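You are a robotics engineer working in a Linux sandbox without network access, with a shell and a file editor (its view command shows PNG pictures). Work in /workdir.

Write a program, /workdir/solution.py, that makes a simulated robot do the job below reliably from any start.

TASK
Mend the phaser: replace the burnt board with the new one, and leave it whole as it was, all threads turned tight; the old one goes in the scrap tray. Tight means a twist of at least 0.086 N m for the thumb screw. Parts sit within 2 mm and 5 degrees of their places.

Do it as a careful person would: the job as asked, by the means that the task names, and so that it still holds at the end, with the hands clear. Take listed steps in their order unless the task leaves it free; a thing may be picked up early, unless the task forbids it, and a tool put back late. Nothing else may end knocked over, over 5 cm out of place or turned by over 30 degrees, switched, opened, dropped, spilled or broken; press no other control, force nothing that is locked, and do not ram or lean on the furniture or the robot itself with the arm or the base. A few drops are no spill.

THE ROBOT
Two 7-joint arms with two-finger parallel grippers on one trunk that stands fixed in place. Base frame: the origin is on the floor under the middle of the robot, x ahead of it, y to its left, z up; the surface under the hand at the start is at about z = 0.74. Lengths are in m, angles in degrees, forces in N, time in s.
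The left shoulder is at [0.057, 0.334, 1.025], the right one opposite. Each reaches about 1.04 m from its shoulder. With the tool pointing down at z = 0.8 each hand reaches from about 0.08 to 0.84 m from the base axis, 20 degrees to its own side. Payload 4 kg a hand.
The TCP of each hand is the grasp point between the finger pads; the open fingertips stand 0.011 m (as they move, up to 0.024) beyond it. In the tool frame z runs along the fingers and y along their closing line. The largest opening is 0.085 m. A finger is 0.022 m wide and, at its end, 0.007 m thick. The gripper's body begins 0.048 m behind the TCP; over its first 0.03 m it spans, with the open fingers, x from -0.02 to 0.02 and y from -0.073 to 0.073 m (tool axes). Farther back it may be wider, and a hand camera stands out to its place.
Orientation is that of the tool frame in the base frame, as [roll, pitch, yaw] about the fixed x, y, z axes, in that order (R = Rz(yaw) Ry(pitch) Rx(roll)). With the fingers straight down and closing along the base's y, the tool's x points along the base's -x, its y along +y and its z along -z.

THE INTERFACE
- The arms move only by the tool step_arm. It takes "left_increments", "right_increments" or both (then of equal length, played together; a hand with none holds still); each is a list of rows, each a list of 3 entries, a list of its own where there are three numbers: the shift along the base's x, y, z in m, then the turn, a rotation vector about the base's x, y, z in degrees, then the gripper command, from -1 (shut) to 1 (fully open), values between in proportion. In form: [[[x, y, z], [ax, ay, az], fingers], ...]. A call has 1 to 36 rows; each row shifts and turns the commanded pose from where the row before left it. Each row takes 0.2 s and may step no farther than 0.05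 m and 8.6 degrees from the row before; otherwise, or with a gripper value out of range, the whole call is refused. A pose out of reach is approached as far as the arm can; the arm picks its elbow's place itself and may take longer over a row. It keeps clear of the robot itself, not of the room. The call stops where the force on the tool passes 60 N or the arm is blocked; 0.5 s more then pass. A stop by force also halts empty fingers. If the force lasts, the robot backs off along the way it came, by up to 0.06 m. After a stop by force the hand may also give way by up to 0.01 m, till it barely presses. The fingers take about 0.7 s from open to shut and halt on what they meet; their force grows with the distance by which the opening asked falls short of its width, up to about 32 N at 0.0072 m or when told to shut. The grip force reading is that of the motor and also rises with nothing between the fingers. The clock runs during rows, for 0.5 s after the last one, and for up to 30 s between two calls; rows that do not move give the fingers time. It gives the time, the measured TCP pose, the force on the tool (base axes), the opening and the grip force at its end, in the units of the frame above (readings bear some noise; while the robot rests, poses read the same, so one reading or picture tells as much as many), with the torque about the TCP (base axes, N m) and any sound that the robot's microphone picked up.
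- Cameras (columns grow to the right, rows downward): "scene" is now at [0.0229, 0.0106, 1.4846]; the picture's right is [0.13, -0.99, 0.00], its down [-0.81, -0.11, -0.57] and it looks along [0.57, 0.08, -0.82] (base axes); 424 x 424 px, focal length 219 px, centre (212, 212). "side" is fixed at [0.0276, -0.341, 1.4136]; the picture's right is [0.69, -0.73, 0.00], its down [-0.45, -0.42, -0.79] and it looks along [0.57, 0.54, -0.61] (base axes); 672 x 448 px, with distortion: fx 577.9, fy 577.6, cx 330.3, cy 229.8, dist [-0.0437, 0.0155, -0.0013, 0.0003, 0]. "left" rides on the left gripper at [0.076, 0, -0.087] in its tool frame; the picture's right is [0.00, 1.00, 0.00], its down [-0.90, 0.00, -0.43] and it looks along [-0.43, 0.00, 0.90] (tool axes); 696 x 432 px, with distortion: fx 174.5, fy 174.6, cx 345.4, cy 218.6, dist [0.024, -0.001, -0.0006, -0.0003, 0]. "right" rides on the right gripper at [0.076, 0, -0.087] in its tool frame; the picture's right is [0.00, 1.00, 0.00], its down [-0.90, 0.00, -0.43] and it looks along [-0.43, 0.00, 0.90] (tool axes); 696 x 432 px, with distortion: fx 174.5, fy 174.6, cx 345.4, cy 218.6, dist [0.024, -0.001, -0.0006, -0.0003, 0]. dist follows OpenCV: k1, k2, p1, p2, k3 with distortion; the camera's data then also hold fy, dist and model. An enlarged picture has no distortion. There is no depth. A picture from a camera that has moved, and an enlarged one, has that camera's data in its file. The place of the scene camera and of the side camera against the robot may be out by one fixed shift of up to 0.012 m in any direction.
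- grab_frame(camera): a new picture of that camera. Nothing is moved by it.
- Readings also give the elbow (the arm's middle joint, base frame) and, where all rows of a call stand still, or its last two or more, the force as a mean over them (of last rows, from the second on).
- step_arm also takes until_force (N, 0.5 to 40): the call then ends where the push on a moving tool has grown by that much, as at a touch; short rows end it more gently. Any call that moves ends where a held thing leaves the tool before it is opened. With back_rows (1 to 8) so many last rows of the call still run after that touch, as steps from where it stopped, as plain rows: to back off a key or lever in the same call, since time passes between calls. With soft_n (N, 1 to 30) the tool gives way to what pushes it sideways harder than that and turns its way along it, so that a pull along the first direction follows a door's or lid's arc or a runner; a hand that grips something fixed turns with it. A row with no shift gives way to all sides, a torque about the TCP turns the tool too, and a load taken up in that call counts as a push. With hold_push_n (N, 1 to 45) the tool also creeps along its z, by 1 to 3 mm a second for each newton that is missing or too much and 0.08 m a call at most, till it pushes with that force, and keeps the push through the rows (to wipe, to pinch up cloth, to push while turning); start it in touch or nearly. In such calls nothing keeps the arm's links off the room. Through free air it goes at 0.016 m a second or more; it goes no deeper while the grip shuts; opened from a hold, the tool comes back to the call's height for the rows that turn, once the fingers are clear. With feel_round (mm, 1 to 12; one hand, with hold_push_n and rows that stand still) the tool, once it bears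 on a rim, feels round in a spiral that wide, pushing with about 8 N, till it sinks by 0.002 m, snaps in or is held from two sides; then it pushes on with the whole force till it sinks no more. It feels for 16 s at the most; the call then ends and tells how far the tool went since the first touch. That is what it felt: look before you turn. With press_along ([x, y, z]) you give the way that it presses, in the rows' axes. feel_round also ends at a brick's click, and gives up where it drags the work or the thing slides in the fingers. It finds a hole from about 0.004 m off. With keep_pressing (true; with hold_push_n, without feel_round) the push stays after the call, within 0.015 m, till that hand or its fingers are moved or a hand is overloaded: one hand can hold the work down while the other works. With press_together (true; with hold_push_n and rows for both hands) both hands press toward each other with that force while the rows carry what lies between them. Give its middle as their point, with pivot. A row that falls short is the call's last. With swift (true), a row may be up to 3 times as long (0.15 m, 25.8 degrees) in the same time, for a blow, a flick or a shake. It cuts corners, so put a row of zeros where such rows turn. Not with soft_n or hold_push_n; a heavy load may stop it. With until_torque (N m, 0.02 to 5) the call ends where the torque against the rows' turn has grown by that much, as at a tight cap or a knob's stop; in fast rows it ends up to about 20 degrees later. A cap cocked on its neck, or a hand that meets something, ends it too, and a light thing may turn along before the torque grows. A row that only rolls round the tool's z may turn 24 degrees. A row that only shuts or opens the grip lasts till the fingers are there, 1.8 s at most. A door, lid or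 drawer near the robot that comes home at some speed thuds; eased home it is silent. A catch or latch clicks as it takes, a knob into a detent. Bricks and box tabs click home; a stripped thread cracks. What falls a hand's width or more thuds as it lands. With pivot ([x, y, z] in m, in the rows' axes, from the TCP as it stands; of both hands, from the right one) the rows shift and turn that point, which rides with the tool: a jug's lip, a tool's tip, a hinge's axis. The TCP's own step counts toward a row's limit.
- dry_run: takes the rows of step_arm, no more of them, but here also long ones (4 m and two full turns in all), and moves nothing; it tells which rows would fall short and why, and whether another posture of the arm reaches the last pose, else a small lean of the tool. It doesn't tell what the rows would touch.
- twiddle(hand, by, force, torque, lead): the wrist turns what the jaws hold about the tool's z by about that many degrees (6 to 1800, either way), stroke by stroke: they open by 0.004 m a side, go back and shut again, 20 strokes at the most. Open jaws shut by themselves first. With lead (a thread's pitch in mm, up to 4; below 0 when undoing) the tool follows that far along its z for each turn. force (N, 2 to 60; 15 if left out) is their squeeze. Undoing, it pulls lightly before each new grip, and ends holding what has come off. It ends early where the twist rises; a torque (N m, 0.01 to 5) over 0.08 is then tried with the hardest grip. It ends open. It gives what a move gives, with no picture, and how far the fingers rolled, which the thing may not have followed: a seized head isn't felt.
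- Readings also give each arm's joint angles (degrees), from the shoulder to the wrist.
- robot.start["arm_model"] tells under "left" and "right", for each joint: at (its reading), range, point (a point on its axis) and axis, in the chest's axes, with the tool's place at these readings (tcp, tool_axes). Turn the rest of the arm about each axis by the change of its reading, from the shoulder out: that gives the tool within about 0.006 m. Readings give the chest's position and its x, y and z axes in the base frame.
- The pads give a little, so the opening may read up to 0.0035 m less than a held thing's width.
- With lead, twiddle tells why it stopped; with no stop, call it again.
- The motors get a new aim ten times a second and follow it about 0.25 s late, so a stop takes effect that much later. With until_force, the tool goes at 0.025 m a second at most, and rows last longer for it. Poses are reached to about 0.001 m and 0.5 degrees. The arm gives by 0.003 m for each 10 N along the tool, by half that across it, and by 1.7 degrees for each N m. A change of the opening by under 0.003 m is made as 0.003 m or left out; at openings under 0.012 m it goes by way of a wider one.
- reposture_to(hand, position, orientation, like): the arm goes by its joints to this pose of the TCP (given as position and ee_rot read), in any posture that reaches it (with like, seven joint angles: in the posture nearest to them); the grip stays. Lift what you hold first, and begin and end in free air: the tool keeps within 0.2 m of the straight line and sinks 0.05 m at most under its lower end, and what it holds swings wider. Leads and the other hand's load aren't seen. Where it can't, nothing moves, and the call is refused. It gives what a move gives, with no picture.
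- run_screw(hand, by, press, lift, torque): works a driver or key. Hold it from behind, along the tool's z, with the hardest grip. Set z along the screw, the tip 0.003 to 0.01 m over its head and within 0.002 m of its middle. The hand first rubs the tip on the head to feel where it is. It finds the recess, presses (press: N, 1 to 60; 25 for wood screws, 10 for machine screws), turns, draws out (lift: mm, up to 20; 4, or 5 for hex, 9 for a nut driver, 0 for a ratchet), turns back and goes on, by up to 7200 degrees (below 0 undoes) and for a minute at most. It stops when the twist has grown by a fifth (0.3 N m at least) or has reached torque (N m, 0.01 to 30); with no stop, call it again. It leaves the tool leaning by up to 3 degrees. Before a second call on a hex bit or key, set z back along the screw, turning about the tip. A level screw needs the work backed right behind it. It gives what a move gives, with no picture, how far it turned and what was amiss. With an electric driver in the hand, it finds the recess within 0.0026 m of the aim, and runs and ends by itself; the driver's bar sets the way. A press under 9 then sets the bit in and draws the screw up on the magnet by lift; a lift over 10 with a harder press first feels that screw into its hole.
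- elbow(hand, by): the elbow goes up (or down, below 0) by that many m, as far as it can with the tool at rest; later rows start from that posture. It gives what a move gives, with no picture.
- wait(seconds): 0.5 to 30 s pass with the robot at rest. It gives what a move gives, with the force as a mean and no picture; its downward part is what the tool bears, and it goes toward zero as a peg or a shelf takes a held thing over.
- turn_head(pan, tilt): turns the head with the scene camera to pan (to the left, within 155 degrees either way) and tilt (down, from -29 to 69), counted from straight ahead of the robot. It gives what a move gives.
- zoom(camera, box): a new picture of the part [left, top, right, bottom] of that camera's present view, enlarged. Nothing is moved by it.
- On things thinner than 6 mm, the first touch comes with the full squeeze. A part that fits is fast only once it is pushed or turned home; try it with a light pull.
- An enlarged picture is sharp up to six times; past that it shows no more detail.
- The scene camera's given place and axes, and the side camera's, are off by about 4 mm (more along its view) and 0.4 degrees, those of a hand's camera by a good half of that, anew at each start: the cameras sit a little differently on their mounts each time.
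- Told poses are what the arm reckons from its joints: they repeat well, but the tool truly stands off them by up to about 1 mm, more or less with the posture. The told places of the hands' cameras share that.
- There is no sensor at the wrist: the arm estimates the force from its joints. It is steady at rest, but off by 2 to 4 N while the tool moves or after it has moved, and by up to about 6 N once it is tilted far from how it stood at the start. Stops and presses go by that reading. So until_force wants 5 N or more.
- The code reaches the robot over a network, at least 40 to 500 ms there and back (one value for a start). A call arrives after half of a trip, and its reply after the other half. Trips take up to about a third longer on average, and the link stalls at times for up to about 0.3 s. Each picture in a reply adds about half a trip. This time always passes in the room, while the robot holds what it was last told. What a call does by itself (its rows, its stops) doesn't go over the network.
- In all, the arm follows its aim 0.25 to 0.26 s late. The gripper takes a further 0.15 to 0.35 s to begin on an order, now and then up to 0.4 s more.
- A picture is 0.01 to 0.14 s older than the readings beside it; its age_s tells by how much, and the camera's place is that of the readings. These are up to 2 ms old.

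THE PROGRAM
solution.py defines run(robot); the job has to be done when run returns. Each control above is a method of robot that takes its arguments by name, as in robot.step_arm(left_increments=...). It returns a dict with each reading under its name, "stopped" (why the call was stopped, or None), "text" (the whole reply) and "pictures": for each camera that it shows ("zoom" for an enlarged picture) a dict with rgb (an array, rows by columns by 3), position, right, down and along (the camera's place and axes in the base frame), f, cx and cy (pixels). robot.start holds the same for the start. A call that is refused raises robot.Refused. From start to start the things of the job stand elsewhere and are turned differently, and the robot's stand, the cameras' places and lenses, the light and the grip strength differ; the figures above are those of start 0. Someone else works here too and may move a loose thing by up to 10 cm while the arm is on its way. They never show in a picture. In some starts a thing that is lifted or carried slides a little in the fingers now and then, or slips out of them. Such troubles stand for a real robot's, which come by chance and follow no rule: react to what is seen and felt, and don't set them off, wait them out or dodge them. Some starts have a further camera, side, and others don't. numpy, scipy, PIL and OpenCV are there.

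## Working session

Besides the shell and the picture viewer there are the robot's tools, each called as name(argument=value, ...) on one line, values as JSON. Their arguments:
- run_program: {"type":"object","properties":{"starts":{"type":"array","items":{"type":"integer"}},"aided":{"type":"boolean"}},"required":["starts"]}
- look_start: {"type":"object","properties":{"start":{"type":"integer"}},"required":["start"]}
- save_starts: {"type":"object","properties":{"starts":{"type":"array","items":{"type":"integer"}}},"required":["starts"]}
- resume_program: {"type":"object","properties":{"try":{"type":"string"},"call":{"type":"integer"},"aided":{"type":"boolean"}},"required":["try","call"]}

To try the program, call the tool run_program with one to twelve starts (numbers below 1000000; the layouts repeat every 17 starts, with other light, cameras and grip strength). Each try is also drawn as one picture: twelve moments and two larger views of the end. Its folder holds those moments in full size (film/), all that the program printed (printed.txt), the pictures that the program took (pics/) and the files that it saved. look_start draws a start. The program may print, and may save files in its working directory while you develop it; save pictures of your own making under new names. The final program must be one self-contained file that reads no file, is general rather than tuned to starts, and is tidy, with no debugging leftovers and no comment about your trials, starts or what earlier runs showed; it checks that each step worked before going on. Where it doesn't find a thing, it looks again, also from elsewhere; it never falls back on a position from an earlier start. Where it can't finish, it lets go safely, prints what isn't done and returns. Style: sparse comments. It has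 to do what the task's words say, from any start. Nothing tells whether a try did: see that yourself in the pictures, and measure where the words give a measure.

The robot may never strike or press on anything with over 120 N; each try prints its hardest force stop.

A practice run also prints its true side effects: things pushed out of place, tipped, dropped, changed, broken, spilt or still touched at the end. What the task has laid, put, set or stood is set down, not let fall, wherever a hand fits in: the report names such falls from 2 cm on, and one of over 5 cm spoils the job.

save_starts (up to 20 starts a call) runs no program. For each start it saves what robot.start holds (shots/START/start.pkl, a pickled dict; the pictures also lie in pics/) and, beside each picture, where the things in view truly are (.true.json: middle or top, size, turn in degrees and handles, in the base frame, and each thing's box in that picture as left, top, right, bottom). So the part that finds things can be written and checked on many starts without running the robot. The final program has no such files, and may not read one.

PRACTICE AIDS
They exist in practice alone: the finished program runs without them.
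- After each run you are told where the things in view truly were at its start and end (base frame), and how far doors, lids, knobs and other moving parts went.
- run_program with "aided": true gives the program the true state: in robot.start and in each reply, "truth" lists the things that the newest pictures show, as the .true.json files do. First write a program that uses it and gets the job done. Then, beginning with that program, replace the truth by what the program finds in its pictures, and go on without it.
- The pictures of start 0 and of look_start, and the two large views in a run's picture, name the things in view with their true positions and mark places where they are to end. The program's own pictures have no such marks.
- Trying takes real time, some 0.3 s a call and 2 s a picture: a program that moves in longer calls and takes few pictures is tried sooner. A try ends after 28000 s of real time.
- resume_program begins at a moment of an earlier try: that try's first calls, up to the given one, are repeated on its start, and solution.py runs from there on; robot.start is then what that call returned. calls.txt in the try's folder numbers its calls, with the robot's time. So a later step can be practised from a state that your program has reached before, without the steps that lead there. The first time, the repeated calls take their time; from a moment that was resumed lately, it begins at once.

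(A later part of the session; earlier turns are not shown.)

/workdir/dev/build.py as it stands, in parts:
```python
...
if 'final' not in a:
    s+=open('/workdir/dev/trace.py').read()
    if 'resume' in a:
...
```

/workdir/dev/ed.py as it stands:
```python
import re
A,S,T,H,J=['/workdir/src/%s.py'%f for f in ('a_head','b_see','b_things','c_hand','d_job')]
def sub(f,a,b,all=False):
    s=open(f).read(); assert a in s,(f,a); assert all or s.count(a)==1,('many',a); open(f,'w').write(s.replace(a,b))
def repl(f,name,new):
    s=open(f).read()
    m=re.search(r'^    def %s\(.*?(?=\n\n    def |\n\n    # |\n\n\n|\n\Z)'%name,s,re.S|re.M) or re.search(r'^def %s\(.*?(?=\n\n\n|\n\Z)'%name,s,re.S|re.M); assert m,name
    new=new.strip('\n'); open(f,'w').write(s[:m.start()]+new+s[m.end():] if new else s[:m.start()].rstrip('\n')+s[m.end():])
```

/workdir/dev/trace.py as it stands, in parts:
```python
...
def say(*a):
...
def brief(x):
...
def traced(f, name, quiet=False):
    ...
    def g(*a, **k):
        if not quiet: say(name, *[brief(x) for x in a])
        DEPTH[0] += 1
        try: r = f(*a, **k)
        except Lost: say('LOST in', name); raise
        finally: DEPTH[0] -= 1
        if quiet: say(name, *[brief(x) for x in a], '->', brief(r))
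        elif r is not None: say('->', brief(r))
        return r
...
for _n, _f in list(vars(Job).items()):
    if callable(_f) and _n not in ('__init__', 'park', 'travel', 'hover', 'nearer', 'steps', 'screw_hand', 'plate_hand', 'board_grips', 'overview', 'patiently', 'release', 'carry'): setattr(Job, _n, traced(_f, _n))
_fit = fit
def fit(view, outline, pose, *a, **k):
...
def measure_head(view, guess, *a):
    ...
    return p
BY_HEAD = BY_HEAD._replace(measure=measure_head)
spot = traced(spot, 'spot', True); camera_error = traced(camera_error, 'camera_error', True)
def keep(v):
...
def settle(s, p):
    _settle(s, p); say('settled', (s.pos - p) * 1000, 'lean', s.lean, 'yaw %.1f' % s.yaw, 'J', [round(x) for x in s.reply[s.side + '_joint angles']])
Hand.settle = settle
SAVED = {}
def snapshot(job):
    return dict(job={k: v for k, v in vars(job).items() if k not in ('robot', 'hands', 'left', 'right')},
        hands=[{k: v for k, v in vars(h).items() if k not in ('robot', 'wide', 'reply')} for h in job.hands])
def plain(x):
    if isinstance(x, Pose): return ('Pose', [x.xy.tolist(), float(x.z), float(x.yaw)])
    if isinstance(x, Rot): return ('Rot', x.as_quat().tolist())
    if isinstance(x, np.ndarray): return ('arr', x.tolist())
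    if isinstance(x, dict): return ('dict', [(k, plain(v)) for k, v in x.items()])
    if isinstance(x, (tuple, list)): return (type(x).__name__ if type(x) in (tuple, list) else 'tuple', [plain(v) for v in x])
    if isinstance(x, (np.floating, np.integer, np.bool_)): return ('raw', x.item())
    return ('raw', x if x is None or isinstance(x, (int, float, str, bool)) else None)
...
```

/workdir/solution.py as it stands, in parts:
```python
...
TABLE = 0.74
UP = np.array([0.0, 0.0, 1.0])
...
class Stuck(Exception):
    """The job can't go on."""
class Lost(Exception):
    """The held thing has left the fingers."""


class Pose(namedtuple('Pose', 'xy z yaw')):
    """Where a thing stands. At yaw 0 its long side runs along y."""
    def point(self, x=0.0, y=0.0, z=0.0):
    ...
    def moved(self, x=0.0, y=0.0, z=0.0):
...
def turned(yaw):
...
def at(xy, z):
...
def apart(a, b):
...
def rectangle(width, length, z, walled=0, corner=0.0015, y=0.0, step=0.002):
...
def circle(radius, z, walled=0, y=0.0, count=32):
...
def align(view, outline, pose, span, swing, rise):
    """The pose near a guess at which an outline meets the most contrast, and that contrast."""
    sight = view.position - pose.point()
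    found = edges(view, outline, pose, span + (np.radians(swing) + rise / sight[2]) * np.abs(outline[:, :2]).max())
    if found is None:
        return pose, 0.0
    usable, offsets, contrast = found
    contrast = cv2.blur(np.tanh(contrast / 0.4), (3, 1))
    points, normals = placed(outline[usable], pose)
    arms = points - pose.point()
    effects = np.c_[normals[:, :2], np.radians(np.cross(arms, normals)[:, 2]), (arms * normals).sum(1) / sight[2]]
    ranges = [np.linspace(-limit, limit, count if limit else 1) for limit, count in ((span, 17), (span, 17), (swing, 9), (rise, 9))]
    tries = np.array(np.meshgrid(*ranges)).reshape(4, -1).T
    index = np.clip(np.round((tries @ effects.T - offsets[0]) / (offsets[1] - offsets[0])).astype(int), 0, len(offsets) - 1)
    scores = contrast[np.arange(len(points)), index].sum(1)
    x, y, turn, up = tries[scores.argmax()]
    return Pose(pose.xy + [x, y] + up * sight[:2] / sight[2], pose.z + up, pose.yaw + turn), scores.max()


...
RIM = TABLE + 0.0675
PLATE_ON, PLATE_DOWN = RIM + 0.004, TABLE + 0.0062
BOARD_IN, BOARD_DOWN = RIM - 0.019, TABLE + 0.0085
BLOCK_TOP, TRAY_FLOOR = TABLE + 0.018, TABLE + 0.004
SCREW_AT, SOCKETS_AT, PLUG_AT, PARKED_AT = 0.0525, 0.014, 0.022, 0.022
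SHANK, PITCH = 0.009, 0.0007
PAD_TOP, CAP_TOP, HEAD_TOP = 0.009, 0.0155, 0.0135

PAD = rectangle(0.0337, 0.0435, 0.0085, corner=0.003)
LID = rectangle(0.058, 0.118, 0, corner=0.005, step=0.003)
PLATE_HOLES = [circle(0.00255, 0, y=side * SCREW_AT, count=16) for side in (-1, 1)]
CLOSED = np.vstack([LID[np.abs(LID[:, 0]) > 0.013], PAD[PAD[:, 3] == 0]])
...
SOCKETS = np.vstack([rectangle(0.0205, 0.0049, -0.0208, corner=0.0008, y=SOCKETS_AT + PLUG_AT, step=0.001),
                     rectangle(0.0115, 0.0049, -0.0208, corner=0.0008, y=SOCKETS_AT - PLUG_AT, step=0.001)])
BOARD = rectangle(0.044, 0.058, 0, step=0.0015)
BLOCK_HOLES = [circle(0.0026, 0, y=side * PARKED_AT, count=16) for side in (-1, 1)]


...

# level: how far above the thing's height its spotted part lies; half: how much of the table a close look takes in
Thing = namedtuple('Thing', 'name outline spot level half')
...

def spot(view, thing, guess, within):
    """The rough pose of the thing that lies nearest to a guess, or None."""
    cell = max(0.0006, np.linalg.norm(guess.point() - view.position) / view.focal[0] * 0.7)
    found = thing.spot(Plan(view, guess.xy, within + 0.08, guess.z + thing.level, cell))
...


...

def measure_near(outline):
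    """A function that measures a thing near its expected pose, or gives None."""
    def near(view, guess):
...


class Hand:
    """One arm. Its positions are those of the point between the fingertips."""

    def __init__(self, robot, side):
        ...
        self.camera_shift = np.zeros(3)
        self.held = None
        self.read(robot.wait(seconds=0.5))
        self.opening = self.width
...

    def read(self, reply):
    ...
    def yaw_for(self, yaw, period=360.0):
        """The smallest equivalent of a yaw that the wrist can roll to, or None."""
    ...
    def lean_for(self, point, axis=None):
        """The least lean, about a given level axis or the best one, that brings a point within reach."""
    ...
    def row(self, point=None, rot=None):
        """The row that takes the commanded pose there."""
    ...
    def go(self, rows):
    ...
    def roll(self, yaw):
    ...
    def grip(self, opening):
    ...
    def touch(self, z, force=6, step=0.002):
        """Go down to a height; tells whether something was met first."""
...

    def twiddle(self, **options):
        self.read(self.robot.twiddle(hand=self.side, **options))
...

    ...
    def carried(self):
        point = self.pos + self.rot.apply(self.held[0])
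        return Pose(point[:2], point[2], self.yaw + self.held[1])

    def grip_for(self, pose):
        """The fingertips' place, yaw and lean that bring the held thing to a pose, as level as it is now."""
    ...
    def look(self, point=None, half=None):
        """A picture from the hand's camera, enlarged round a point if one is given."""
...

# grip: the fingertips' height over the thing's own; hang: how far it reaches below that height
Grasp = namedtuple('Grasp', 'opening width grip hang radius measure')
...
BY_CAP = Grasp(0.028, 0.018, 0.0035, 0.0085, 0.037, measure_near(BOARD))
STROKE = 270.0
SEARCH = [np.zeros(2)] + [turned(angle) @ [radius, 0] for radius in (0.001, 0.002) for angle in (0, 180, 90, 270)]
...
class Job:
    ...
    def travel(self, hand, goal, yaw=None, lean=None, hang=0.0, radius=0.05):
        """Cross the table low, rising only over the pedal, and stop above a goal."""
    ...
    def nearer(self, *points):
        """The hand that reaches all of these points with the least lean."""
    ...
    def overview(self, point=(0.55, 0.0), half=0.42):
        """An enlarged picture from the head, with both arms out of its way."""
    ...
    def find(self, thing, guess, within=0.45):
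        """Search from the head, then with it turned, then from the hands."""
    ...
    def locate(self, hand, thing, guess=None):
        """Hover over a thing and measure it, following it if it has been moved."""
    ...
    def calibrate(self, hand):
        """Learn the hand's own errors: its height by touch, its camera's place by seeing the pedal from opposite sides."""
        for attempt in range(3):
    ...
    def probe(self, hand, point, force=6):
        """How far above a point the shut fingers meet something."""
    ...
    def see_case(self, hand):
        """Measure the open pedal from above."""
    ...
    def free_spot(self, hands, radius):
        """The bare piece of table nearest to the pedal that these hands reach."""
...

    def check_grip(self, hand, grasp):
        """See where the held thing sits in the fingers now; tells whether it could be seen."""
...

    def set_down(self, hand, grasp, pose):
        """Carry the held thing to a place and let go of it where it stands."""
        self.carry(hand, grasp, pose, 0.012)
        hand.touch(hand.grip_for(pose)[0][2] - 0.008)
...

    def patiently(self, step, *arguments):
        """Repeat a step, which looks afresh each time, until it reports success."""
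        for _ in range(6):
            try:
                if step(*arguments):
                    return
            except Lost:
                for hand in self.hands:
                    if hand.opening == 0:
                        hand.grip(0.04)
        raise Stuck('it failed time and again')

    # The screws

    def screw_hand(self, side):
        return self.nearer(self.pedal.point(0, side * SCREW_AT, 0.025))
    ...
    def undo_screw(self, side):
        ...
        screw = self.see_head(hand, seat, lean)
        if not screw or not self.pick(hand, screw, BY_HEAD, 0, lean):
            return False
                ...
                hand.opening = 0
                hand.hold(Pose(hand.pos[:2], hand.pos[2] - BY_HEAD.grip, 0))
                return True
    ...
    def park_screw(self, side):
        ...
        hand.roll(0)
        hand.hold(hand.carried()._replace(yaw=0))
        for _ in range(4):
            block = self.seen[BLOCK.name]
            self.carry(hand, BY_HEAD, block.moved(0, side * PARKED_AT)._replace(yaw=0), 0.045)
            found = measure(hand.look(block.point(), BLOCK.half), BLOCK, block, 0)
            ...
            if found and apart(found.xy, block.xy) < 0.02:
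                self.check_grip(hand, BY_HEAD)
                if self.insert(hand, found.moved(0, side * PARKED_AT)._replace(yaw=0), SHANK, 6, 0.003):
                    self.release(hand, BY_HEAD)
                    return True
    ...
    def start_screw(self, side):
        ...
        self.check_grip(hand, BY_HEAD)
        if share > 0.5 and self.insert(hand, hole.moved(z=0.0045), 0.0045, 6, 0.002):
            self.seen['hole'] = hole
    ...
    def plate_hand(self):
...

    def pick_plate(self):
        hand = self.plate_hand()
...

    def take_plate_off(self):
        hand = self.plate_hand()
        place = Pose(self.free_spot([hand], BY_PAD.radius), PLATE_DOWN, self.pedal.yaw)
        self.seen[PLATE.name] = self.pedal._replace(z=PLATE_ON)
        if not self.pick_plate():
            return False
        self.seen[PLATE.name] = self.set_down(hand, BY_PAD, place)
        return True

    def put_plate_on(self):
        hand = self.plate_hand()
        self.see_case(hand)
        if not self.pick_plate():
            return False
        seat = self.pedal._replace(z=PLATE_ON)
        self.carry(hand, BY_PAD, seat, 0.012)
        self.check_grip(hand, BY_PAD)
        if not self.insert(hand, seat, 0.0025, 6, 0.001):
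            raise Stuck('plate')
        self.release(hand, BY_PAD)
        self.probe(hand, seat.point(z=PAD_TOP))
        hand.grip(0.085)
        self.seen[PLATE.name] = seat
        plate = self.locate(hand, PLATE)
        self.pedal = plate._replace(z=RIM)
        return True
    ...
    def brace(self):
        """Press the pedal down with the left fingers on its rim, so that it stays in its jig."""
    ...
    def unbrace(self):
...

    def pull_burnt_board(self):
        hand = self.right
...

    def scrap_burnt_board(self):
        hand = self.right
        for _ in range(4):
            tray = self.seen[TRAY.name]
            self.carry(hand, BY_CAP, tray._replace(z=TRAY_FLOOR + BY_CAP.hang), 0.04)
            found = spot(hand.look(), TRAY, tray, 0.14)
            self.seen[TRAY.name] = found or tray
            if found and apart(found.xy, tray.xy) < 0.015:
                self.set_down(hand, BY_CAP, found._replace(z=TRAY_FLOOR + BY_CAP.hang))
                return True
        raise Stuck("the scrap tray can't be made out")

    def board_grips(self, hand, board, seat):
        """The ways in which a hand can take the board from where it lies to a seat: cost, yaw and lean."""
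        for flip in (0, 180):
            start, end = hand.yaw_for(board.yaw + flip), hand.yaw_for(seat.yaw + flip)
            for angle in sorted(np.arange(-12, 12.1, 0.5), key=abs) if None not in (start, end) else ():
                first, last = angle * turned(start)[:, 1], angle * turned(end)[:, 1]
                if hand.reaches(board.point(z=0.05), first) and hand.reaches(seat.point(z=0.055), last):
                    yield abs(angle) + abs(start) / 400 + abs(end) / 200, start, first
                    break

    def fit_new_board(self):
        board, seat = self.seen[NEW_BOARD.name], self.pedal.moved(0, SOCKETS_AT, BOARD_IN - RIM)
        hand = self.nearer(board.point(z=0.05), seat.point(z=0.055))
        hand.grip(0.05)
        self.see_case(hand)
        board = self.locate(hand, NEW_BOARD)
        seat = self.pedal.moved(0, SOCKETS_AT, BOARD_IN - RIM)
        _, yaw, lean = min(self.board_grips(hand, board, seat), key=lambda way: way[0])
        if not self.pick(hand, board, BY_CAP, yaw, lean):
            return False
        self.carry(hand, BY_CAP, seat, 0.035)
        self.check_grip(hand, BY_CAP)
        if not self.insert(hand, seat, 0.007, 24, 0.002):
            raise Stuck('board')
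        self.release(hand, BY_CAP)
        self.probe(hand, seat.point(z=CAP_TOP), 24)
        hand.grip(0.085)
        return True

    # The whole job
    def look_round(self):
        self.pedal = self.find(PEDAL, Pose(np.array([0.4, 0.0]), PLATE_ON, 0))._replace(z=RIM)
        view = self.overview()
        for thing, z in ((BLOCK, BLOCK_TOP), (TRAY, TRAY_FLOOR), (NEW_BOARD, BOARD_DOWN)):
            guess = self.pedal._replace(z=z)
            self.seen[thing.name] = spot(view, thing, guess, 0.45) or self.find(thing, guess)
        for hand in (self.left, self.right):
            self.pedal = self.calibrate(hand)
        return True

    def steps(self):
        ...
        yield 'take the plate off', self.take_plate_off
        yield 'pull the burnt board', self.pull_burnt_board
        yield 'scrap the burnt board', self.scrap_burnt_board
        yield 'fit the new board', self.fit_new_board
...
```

View /workdir/m.png

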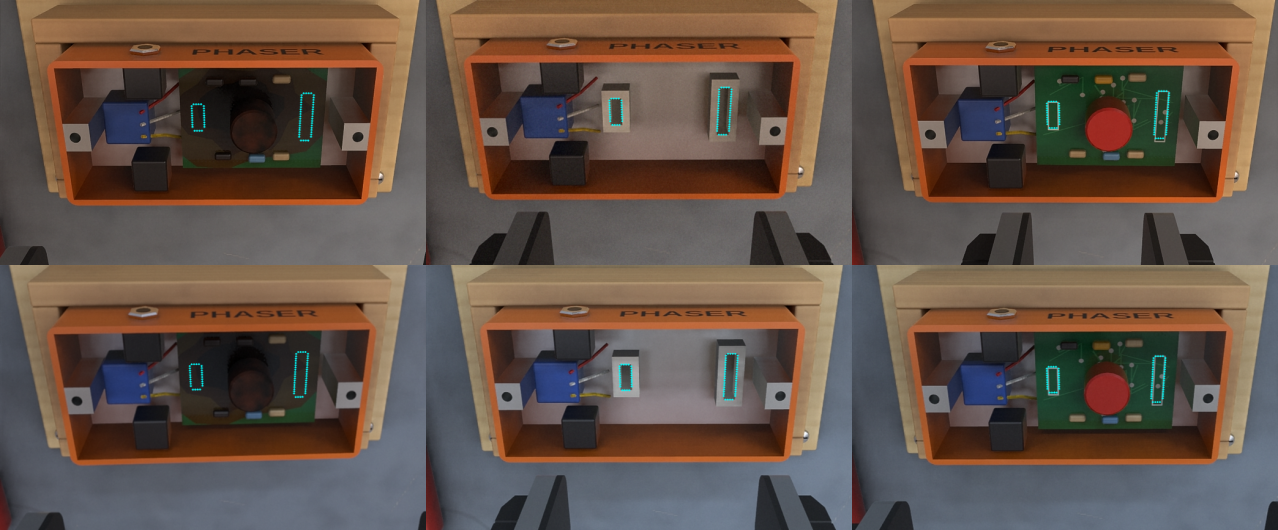

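```bash
cd /workdir && cp -r src /tmp/src_v1 && cat > /tmp/e.py <<'E'
exec(open('/workdir/dev/ed.py').read())
sub(S,"""    ranges = [np.linspace(-limit, limit, count if limit else 1) for limit, count in ((span, 17), (span, 17), (swing, 9), (rise, 9))]
""","""    swings = 2 * int(np.radians(swing) * np.abs(outline[:, :2]).max() / 0.0005) + 3
    ranges = [np.linspace(-limit, limit, count if limit else 1) for limit, count in ((span, 17), (span, 17), (swing, swings), (rise, 9))]
""")
s=open(T).read()
s=s.replace("BLOCK_HOLES = [circle(0.0026, 0, y=side * PARKED_AT, count=16) for side in (-1, 1)]\n","")
s=s.replace("PAD_TOP, CAP_TOP, HEAD_TOP = 0.009, 0.0155, 0.0135\n","HEAD_TOP = 0.0135\n")
i=s.index("# level: how far"); j=s.index("def spot(view")
s=s[:i]+'''# grip and top: the heights of the fingertips and of the handle's top over the thing's own; hang: how far it reaches below that
Grasp = namedtuple('Grasp', 'opening width grip top hang radius')
BY_HEAD = Grasp(0.027, 0.0165, 0.002, HEAD_TOP, SHANK, 0.01)
BY_PAD = Grasp(0.06, 0.044, 0.002, 0.009, 0.0065, 0.066)
BY_CAP = Grasp(0.028, 0.018, 0.0035, 0.0155, 0.0085, 0.037)

# down: its height on the table; level: how far above that its spotted part lies; half: how much a close look takes in
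Thing = namedtuple('Thing', 'name outline spot down level half grasp')
PEDAL = Thing('pedal', CLOSED, spot_plates, PLATE_ON, 0.007, 0.08, None)
BLOCK = Thing('screw block', rectangle(0.044, 0.084, 0), spot_blocks, BLOCK_TOP, -0.004, 0.07, None)
TRAY = Thing('scrap tray', None, spot_trays, TRAY_FLOOR, 0.012, 0.2, None)
SCREW = Thing('thumb screw', None, None, BLOCK_TOP, 0.0, 0.04, BY_HEAD)
PLATE = Thing('back plate', np.vstack([LID, PAD[PAD[:, 3] == 0], *PLATE_HOLES]), spot_plates, PLATE_DOWN, 0.007, 0.08, BY_PAD)
NEW_BOARD = Thing('new board', BOARD, spot_new_boards, BOARD_DOWN, 0.01, 0.06, BY_CAP)
BURNT_BOARD = Thing('burnt board', BOARD, spot_burnt_boards, BOARD_DOWN, 0.003, 0.06, BY_CAP)


'''+s[j:]
open(T,'w').write(s)
repl(T,'measure_near','''
def measure_near(view, thing, guess):
    """The pose of a thing that should lie within a few millimetres of a guess, or None."""
    if thing is SCREW:
        return measure_head(view, guess)
    pose, share = fit(view, thing.outline, guess, 0.004, 6)
    return pose if share > 0.35 else None
''')
sub(A,'''    """The held thing has left the fingers."""''','''    """The held thing has left the fingers. Carries the hand, the thing and its last pose."""''')
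sub(H,"""                self.held = None
                raise Lost()""","""                lost, self.held = Lost(self, self.held.thing, self.carried()), None
                raise lost""")
repl(H,'hold','''
    def hold(self, thing, pose):
        """Note where a gripped thing sits in the fingers."""
        self.held = Held(thing, self.rot.inv().apply(pose.point() - self.pos), pose.yaw - self.yaw)
''')
sub(H,"self.held[0]","self.held.offset",True); sub(H,"self.held[1]","self.held.yaw",True)
sub(H,"\n\nclass Hand:","\n\nHeld = namedtuple('Held', 'thing offset yaw')\n\n\nclass Hand:")
sub(H,"    def twiddle(self","""    def wiggle(self, radius=0.002):
        \"\"\"Circle out from the commanded place and back.\"\"\"
        middle = self.aim.copy()
        radii = radius * np.interp(range(24), (-1, 9, 17, 23), (0, 1, 1, 0))
        self.go([self.row(middle + at(turned(45 * k) @ [r, 0], 0)) for k, r in enumerate(radii)])

    def twiddle(self""")

s=open(J).read()
s=s[:s.index('# grip: the')]+s[s.index('STROKE ='):]
open(J,'w').write(s)
sub(J,"self.find(PEDAL, Pose","self.find(PEDAL._replace(spot=spot_pedals), Pose")
sub(J,"""        for thing, z in ((BLOCK, BLOCK_TOP), (TRAY, TRAY_FLOOR), (NEW_BOARD, BOARD_DOWN)):
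            guess = self.pedal._replace(z=z)
            self.seen[thing.name] = spot(view, thing, guess, 0.45) or self.find(thing, guess)
        for hand in (self.left, self.right):
            self.pedal = self.calibrate(hand)
""","""        for thing in (BLOCK, TRAY, NEW_BOARD):
            guess = self.pedal._replace(z=thing.down)
            self.seen[thing.name] = spot(view, thing, guess, 0.45) or self.find(thing, guess)
        for hand in (self.left, self.right):
            self.pedal = self.calibrate(hand)
        self.seen[PLATE.name] = self.pedal._replace(z=PLATE_ON)
""")
sub(J,"""Learn the hand's own errors: its height by touch, its camera's place by seeing the pedal from opposite sides.""","""Learn where the hand's camera truly sits, by seeing the pedal from opposite sides.""")
repl(J,'pick','''
    def pick(self, hand, thing, pose, yaw, lean):
        """Grip a thing that has just been measured; tells whether it is held."""
        grasp = thing.grasp
        hand.grip(grasp.opening)
        hand.roll(yaw)
        hand.move(pose.point(z=grasp.grip + 0.022), yaw, lean)
        there = not hand.touch(pose.z + grasp.grip, 8, 0.004)
        if there and (pose.z > thing.down or measure_near(hand.look(pose.point(), thing.half), thing, pose)):
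            hand.settle(pose.point(z=grasp.grip))
            hand.grip(0)
            if abs(hand.width - grasp.width) < 0.003:
                hand.hold(thing, pose)
                return True
            hand.grip(grasp.opening)
        hand.move(pose.point(z=grasp.grip + 0.03))
        return False
''')
repl(J,'carry','''
    def carry(self, hand, pose, above):
        grasp = hand.held.thing.grasp
        goal, yaw, lean = hand.grip_for(pose)
        self.travel(hand, goal + above * UP, yaw, lean, grasp.grip + grasp.hang, grasp.radius)
        if hand.aim[2] > goal[2] + above + 0.002:
            hand.move(goal + above * UP, step=0.01)
''')
repl(J,'check_grip','''
    def check_grip(self, hand):
        """See where the held thing sits in the fingers now; tells whether it could be seen."""
        thing = hand.held.thing
        pose = measure_near(hand.look(hand.carried().point(), thing.half), thing, hand.carried())
        if pose:
            hand.hold(thing, pose)
        return pose is not None
''')
repl(J,'insert','''
    def insert(self, hand, pose, depth, slack):
        """Lower the held part into its seat, trying round about if it catches; tells whether it got there."""
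        goal, yaw, lean = hand.grip_for(pose)
        hand.move(goal + (depth + 0.004) * UP, yaw, lean, step=0.01)
        for offset in SEARCH:
            hand.settle(goal + at(offset, depth + 0.002))
            hand.touch(goal[2] - 0.004)
            if hand.pos[2] < goal[2] + slack:
                return True
            hand.move(at(hand.aim, goal[2] + depth + 0.003))
        return False

    def plug_in(self, hand, seat):
        """Ease the held board's plugs into the sockets' mouths and push; tells whether they went in."""
        goal, yaw, lean = hand.grip_for(seat)
        hand.move(goal + 0.012 * UP, yaw, lean, step=0.01)
        for offset in SEARCH[:5]:
            hand.settle(goal + at(offset, 0.009))
            hand.move(goal + at(offset, 0.0035), step=0.001)
            hand.wiggle()
            hand.move(goal + at(offset, -0.003), step=0.001)
            if hand.pos[2] < goal[2] + 0.0045:
                hand.move(goal + at(offset, -0.007), step=0.001)
                hand.move(at(hand.aim, hand.pos[2]))
                return True
            hand.move(goal + at(offset, 0.01), step=0.003)
        return False
''')
repl(J,'release','''
    def release(self, hand, thing):
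        hand.grip(thing.grasp.opening)
        hand.move(hand.aim + 0.025 * UP)
''')
repl(J,'set_down','''
    def set_down(self, hand, pose):
        """Carry the held thing to a place and let go of it where it stands."""
        thing = hand.held.thing
        self.carry(hand, pose, 0.012)
        hand.touch(hand.grip_for(pose)[0][2] - 0.008)
        self.seen[thing.name] = hand.carried()._replace(z=pose.z)
        self.release(hand, thing)

    def put_back(self, hand, pose):
        """Lay the held thing down where it came from, so that it can be taken afresh."""
        self.set_down(hand, pose)
        return False

    def retrieve(self, hand, thing, pose):
        """Find a thing that has slipped out of the fingers."""
        hand.grip(0.085)
        hand.move(at(hand.aim, RIM + 0.07))
        hand.look(), hand.look(at(pose.xy, TABLE), 0.15)
        if thing is SCREW:
            self.overview(pose.xy, 0.2)
            raise Stuck('a screw was dropped')
        self.locate(hand, thing, pose._replace(z=thing.down))
''')
repl(J,'patiently','''
    def patiently(self, step, *arguments):
        """Repeat a step, which looks afresh each time, until it reports success."""
        dropped = None
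        for _ in range(8):
            try:
                if dropped:
                    self.retrieve(*dropped)
                    dropped = None
                if step(*arguments):
                    return
            except Lost as lost:
                dropped = lost.args
        raise Stuck('it failed time and again')
''')
sub(J,"self.pick(hand, screw, BY_HEAD, 0, lean)","self.pick(hand, SCREW, screw, 0, lean)",True)
sub(J,"hand.hold(Pose(","hand.hold(SCREW, Pose(")
sub(J,"hand.hold(hand.carried()._replace(yaw=0))","hand.hold(SCREW, hand.carried()._replace(yaw=0))")
sub(J,"self.carry(hand, BY_HEAD, ","self.carry(hand, ",True); sub(J,"self.check_grip(hand, BY_HEAD)","self.check_grip(hand)",True)
sub(J,"self.release(hand, BY_HEAD)","self.release(hand, SCREW)",True)
sub(J,"SHANK, 6, 0.003)","SHANK, 0.003)"); sub(J,"0.0045, 6, 0.002)","0.0045, 0.002)")
repl(J,'pick_plate','''
    def pick_plate(self, hand):
        hand.grip(0.085)
        plate = self.locate(hand, PLATE)
        lean = hand.lean_for(self.pedal.point(z=0.03), turned(self.pedal.yaw)[:, 1])
        yaw = hand.yaw_for(plate.yaw, 180)
        return self.pick(hand, PLATE, plate, yaw, turned(yaw - self.pedal.yaw) @ lean)
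''')
repl(J,'take_plate_off','''
    def take_plate_off(self):
        hand = self.plate_hand()
        if self.seen[PLATE.name].z == PLATE_ON:
            place = Pose(self.free_spot([hand], BY_PAD.radius), PLATE_DOWN, self.pedal.yaw)
            if not self.pick_plate(hand):
                return False
            self.set_down(hand, place)
        return True
''')
repl(J,'put_plate_on','''
    def put_plate_on(self):
        hand = self.plate_hand()
        self.see_case(hand)
        if not self.pick_plate(hand):
            return False
        seat = self.pedal._replace(z=PLATE_ON)
        self.carry(hand, seat, 0.012)
        if not (self.check_grip(hand) and self.insert(hand, seat, 0.0025, 0.001)):
            return self.put_back(hand, self.seen[PLATE.name])
        self.release(hand, PLATE)
        self.probe(hand, seat.point(z=BY_PAD.top))
        hand.grip(0.085)
        self.pedal = self.locate(hand, PLATE, seat)._replace(z=RIM)
        return True
''')
repl(J,'pull_burnt_board','''
    def pull_burnt_board(self, hand):
        view = self.see_case(hand)
        seats = [self.pedal.moved(0, way * SOCKETS_AT, BOARD_IN - RIM) for way in (1, -1)]
        shares = [fit(view, BOARD, seat, 0.001, 0)[1] for seat in seats]
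        board = seats[np.argmax(shares)]
        lean = hand.lean_for(board.point(z=0.05), turned(board.yaw)[:, 1])
        if not self.pick(hand, BURNT_BOARD, board, board.yaw, lean):
            return False
        self.brace()
        try:
            hand.move(hand.aim + 0.016 * UP, step=0.002)
        finally:
            self.unbrace()
        return True
''')
repl(J,'scrap_burnt_board','''
    def scrap_burnt_board(self):
        hand = self.right
        hand.grip(0.085)
        if BURNT_BOARD.name in self.seen:
            board = self.locate(hand, BURNT_BOARD)
            held = self.pick(hand, BURNT_BOARD, board, 0, hand.lean_for(board.point(z=0.03)))
        else:
            held = self.pull_burnt_board(hand)
        if not held:
            return False
        for _ in range(4):
            tray = self.seen[TRAY.name]
            self.carry(hand, tray._replace(z=TRAY_FLOOR + BY_CAP.hang), 0.04)
            found = spot(hand.look(), TRAY, tray, 0.14)
            self.seen[TRAY.name] = found or tray
            if found and apart(found.xy, tray.xy) < 0.015:
                self.set_down(hand, found._replace(z=TRAY_FLOOR + BY_CAP.hang))
                hand.grip(0.085)
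                board = self.seen[BURNT_BOARD.name]
                measure_near(hand.look(board.point(), 0.08), BURNT_BOARD, board)
                return True
        raise Stuck("the scrap tray can't be made out")

    def see_sockets(self, hand):
        """The pose that a board takes in the empty sockets, with y toward the long one."""
        view = self.see_case(hand)
        for case in (self.pedal, self.pedal._replace(yaw=self.pedal.yaw + 180)):
            if fit(view, SOCKETS, case, 0.001, 0)[1] > 0.45:
                return case.moved(0, SOCKETS_AT, BOARD_IN - RIM)
        return None
''')
repl(J,'fit_new_board','''
    def fit_new_board(self):
        hand = self.nearer(self.seen[NEW_BOARD.name].point(z=0.05), self.pedal.point(z=0.036))
        hand.grip(0.05)
        seat = self.see_sockets(hand)
        if not seat:
            return False
        board = self.locate(hand, NEW_BOARD)
        _, yaw, lean = min(self.board_grips(hand, board, seat), key=lambda way: way[0])
        if not self.pick(hand, NEW_BOARD, board, yaw, lean):
            return False
        self.carry(hand, seat, 0.035)
        if not (self.check_grip(hand) and self.plug_in(hand, seat)):
            return self.put_back(hand, board)
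        self.release(hand, NEW_BOARD)
        self.probe(hand, seat.point(z=BY_CAP.top), 24)
        hand.grip(0.085)
        return True
''')
sub(J,"        yield 'pull the burnt board', self.pull_burnt_board\n","")
f='/workdir/dev/trace.py'
sub(f,"BY_HEAD = BY_HEAD._replace(measure=measure_head)\n","")
sub(f,"    if isinstance(x, Pose): return ('Pose'","    if isinstance(x, Held): return ('raw', None)\n    if isinstance(x, Pose): return ('Pose'")
sub(f,"except Lost: say('LOST in', name); raise","except Lost as e: say('LOST in', name, brief(e.args)); raise")
sub(f,"Hand.settle = settle\n","""Hand.settle = settle
_move = Hand.move
def move(s, *a, **k):
    _move(s, *a, **k)
    if k.get('step') == 0.001: say('pressed', s.pos * 1000, 'aim', s.aim * 1000, 'F', s.reply[s.side + '_wrist_force'])
Hand.move = move
""")
E
python /tmp/e.py && python dev/build.py && python -m pyflakes solution.py 2>&1 | head
```

```text
python3.13: No module named pyflakes
```

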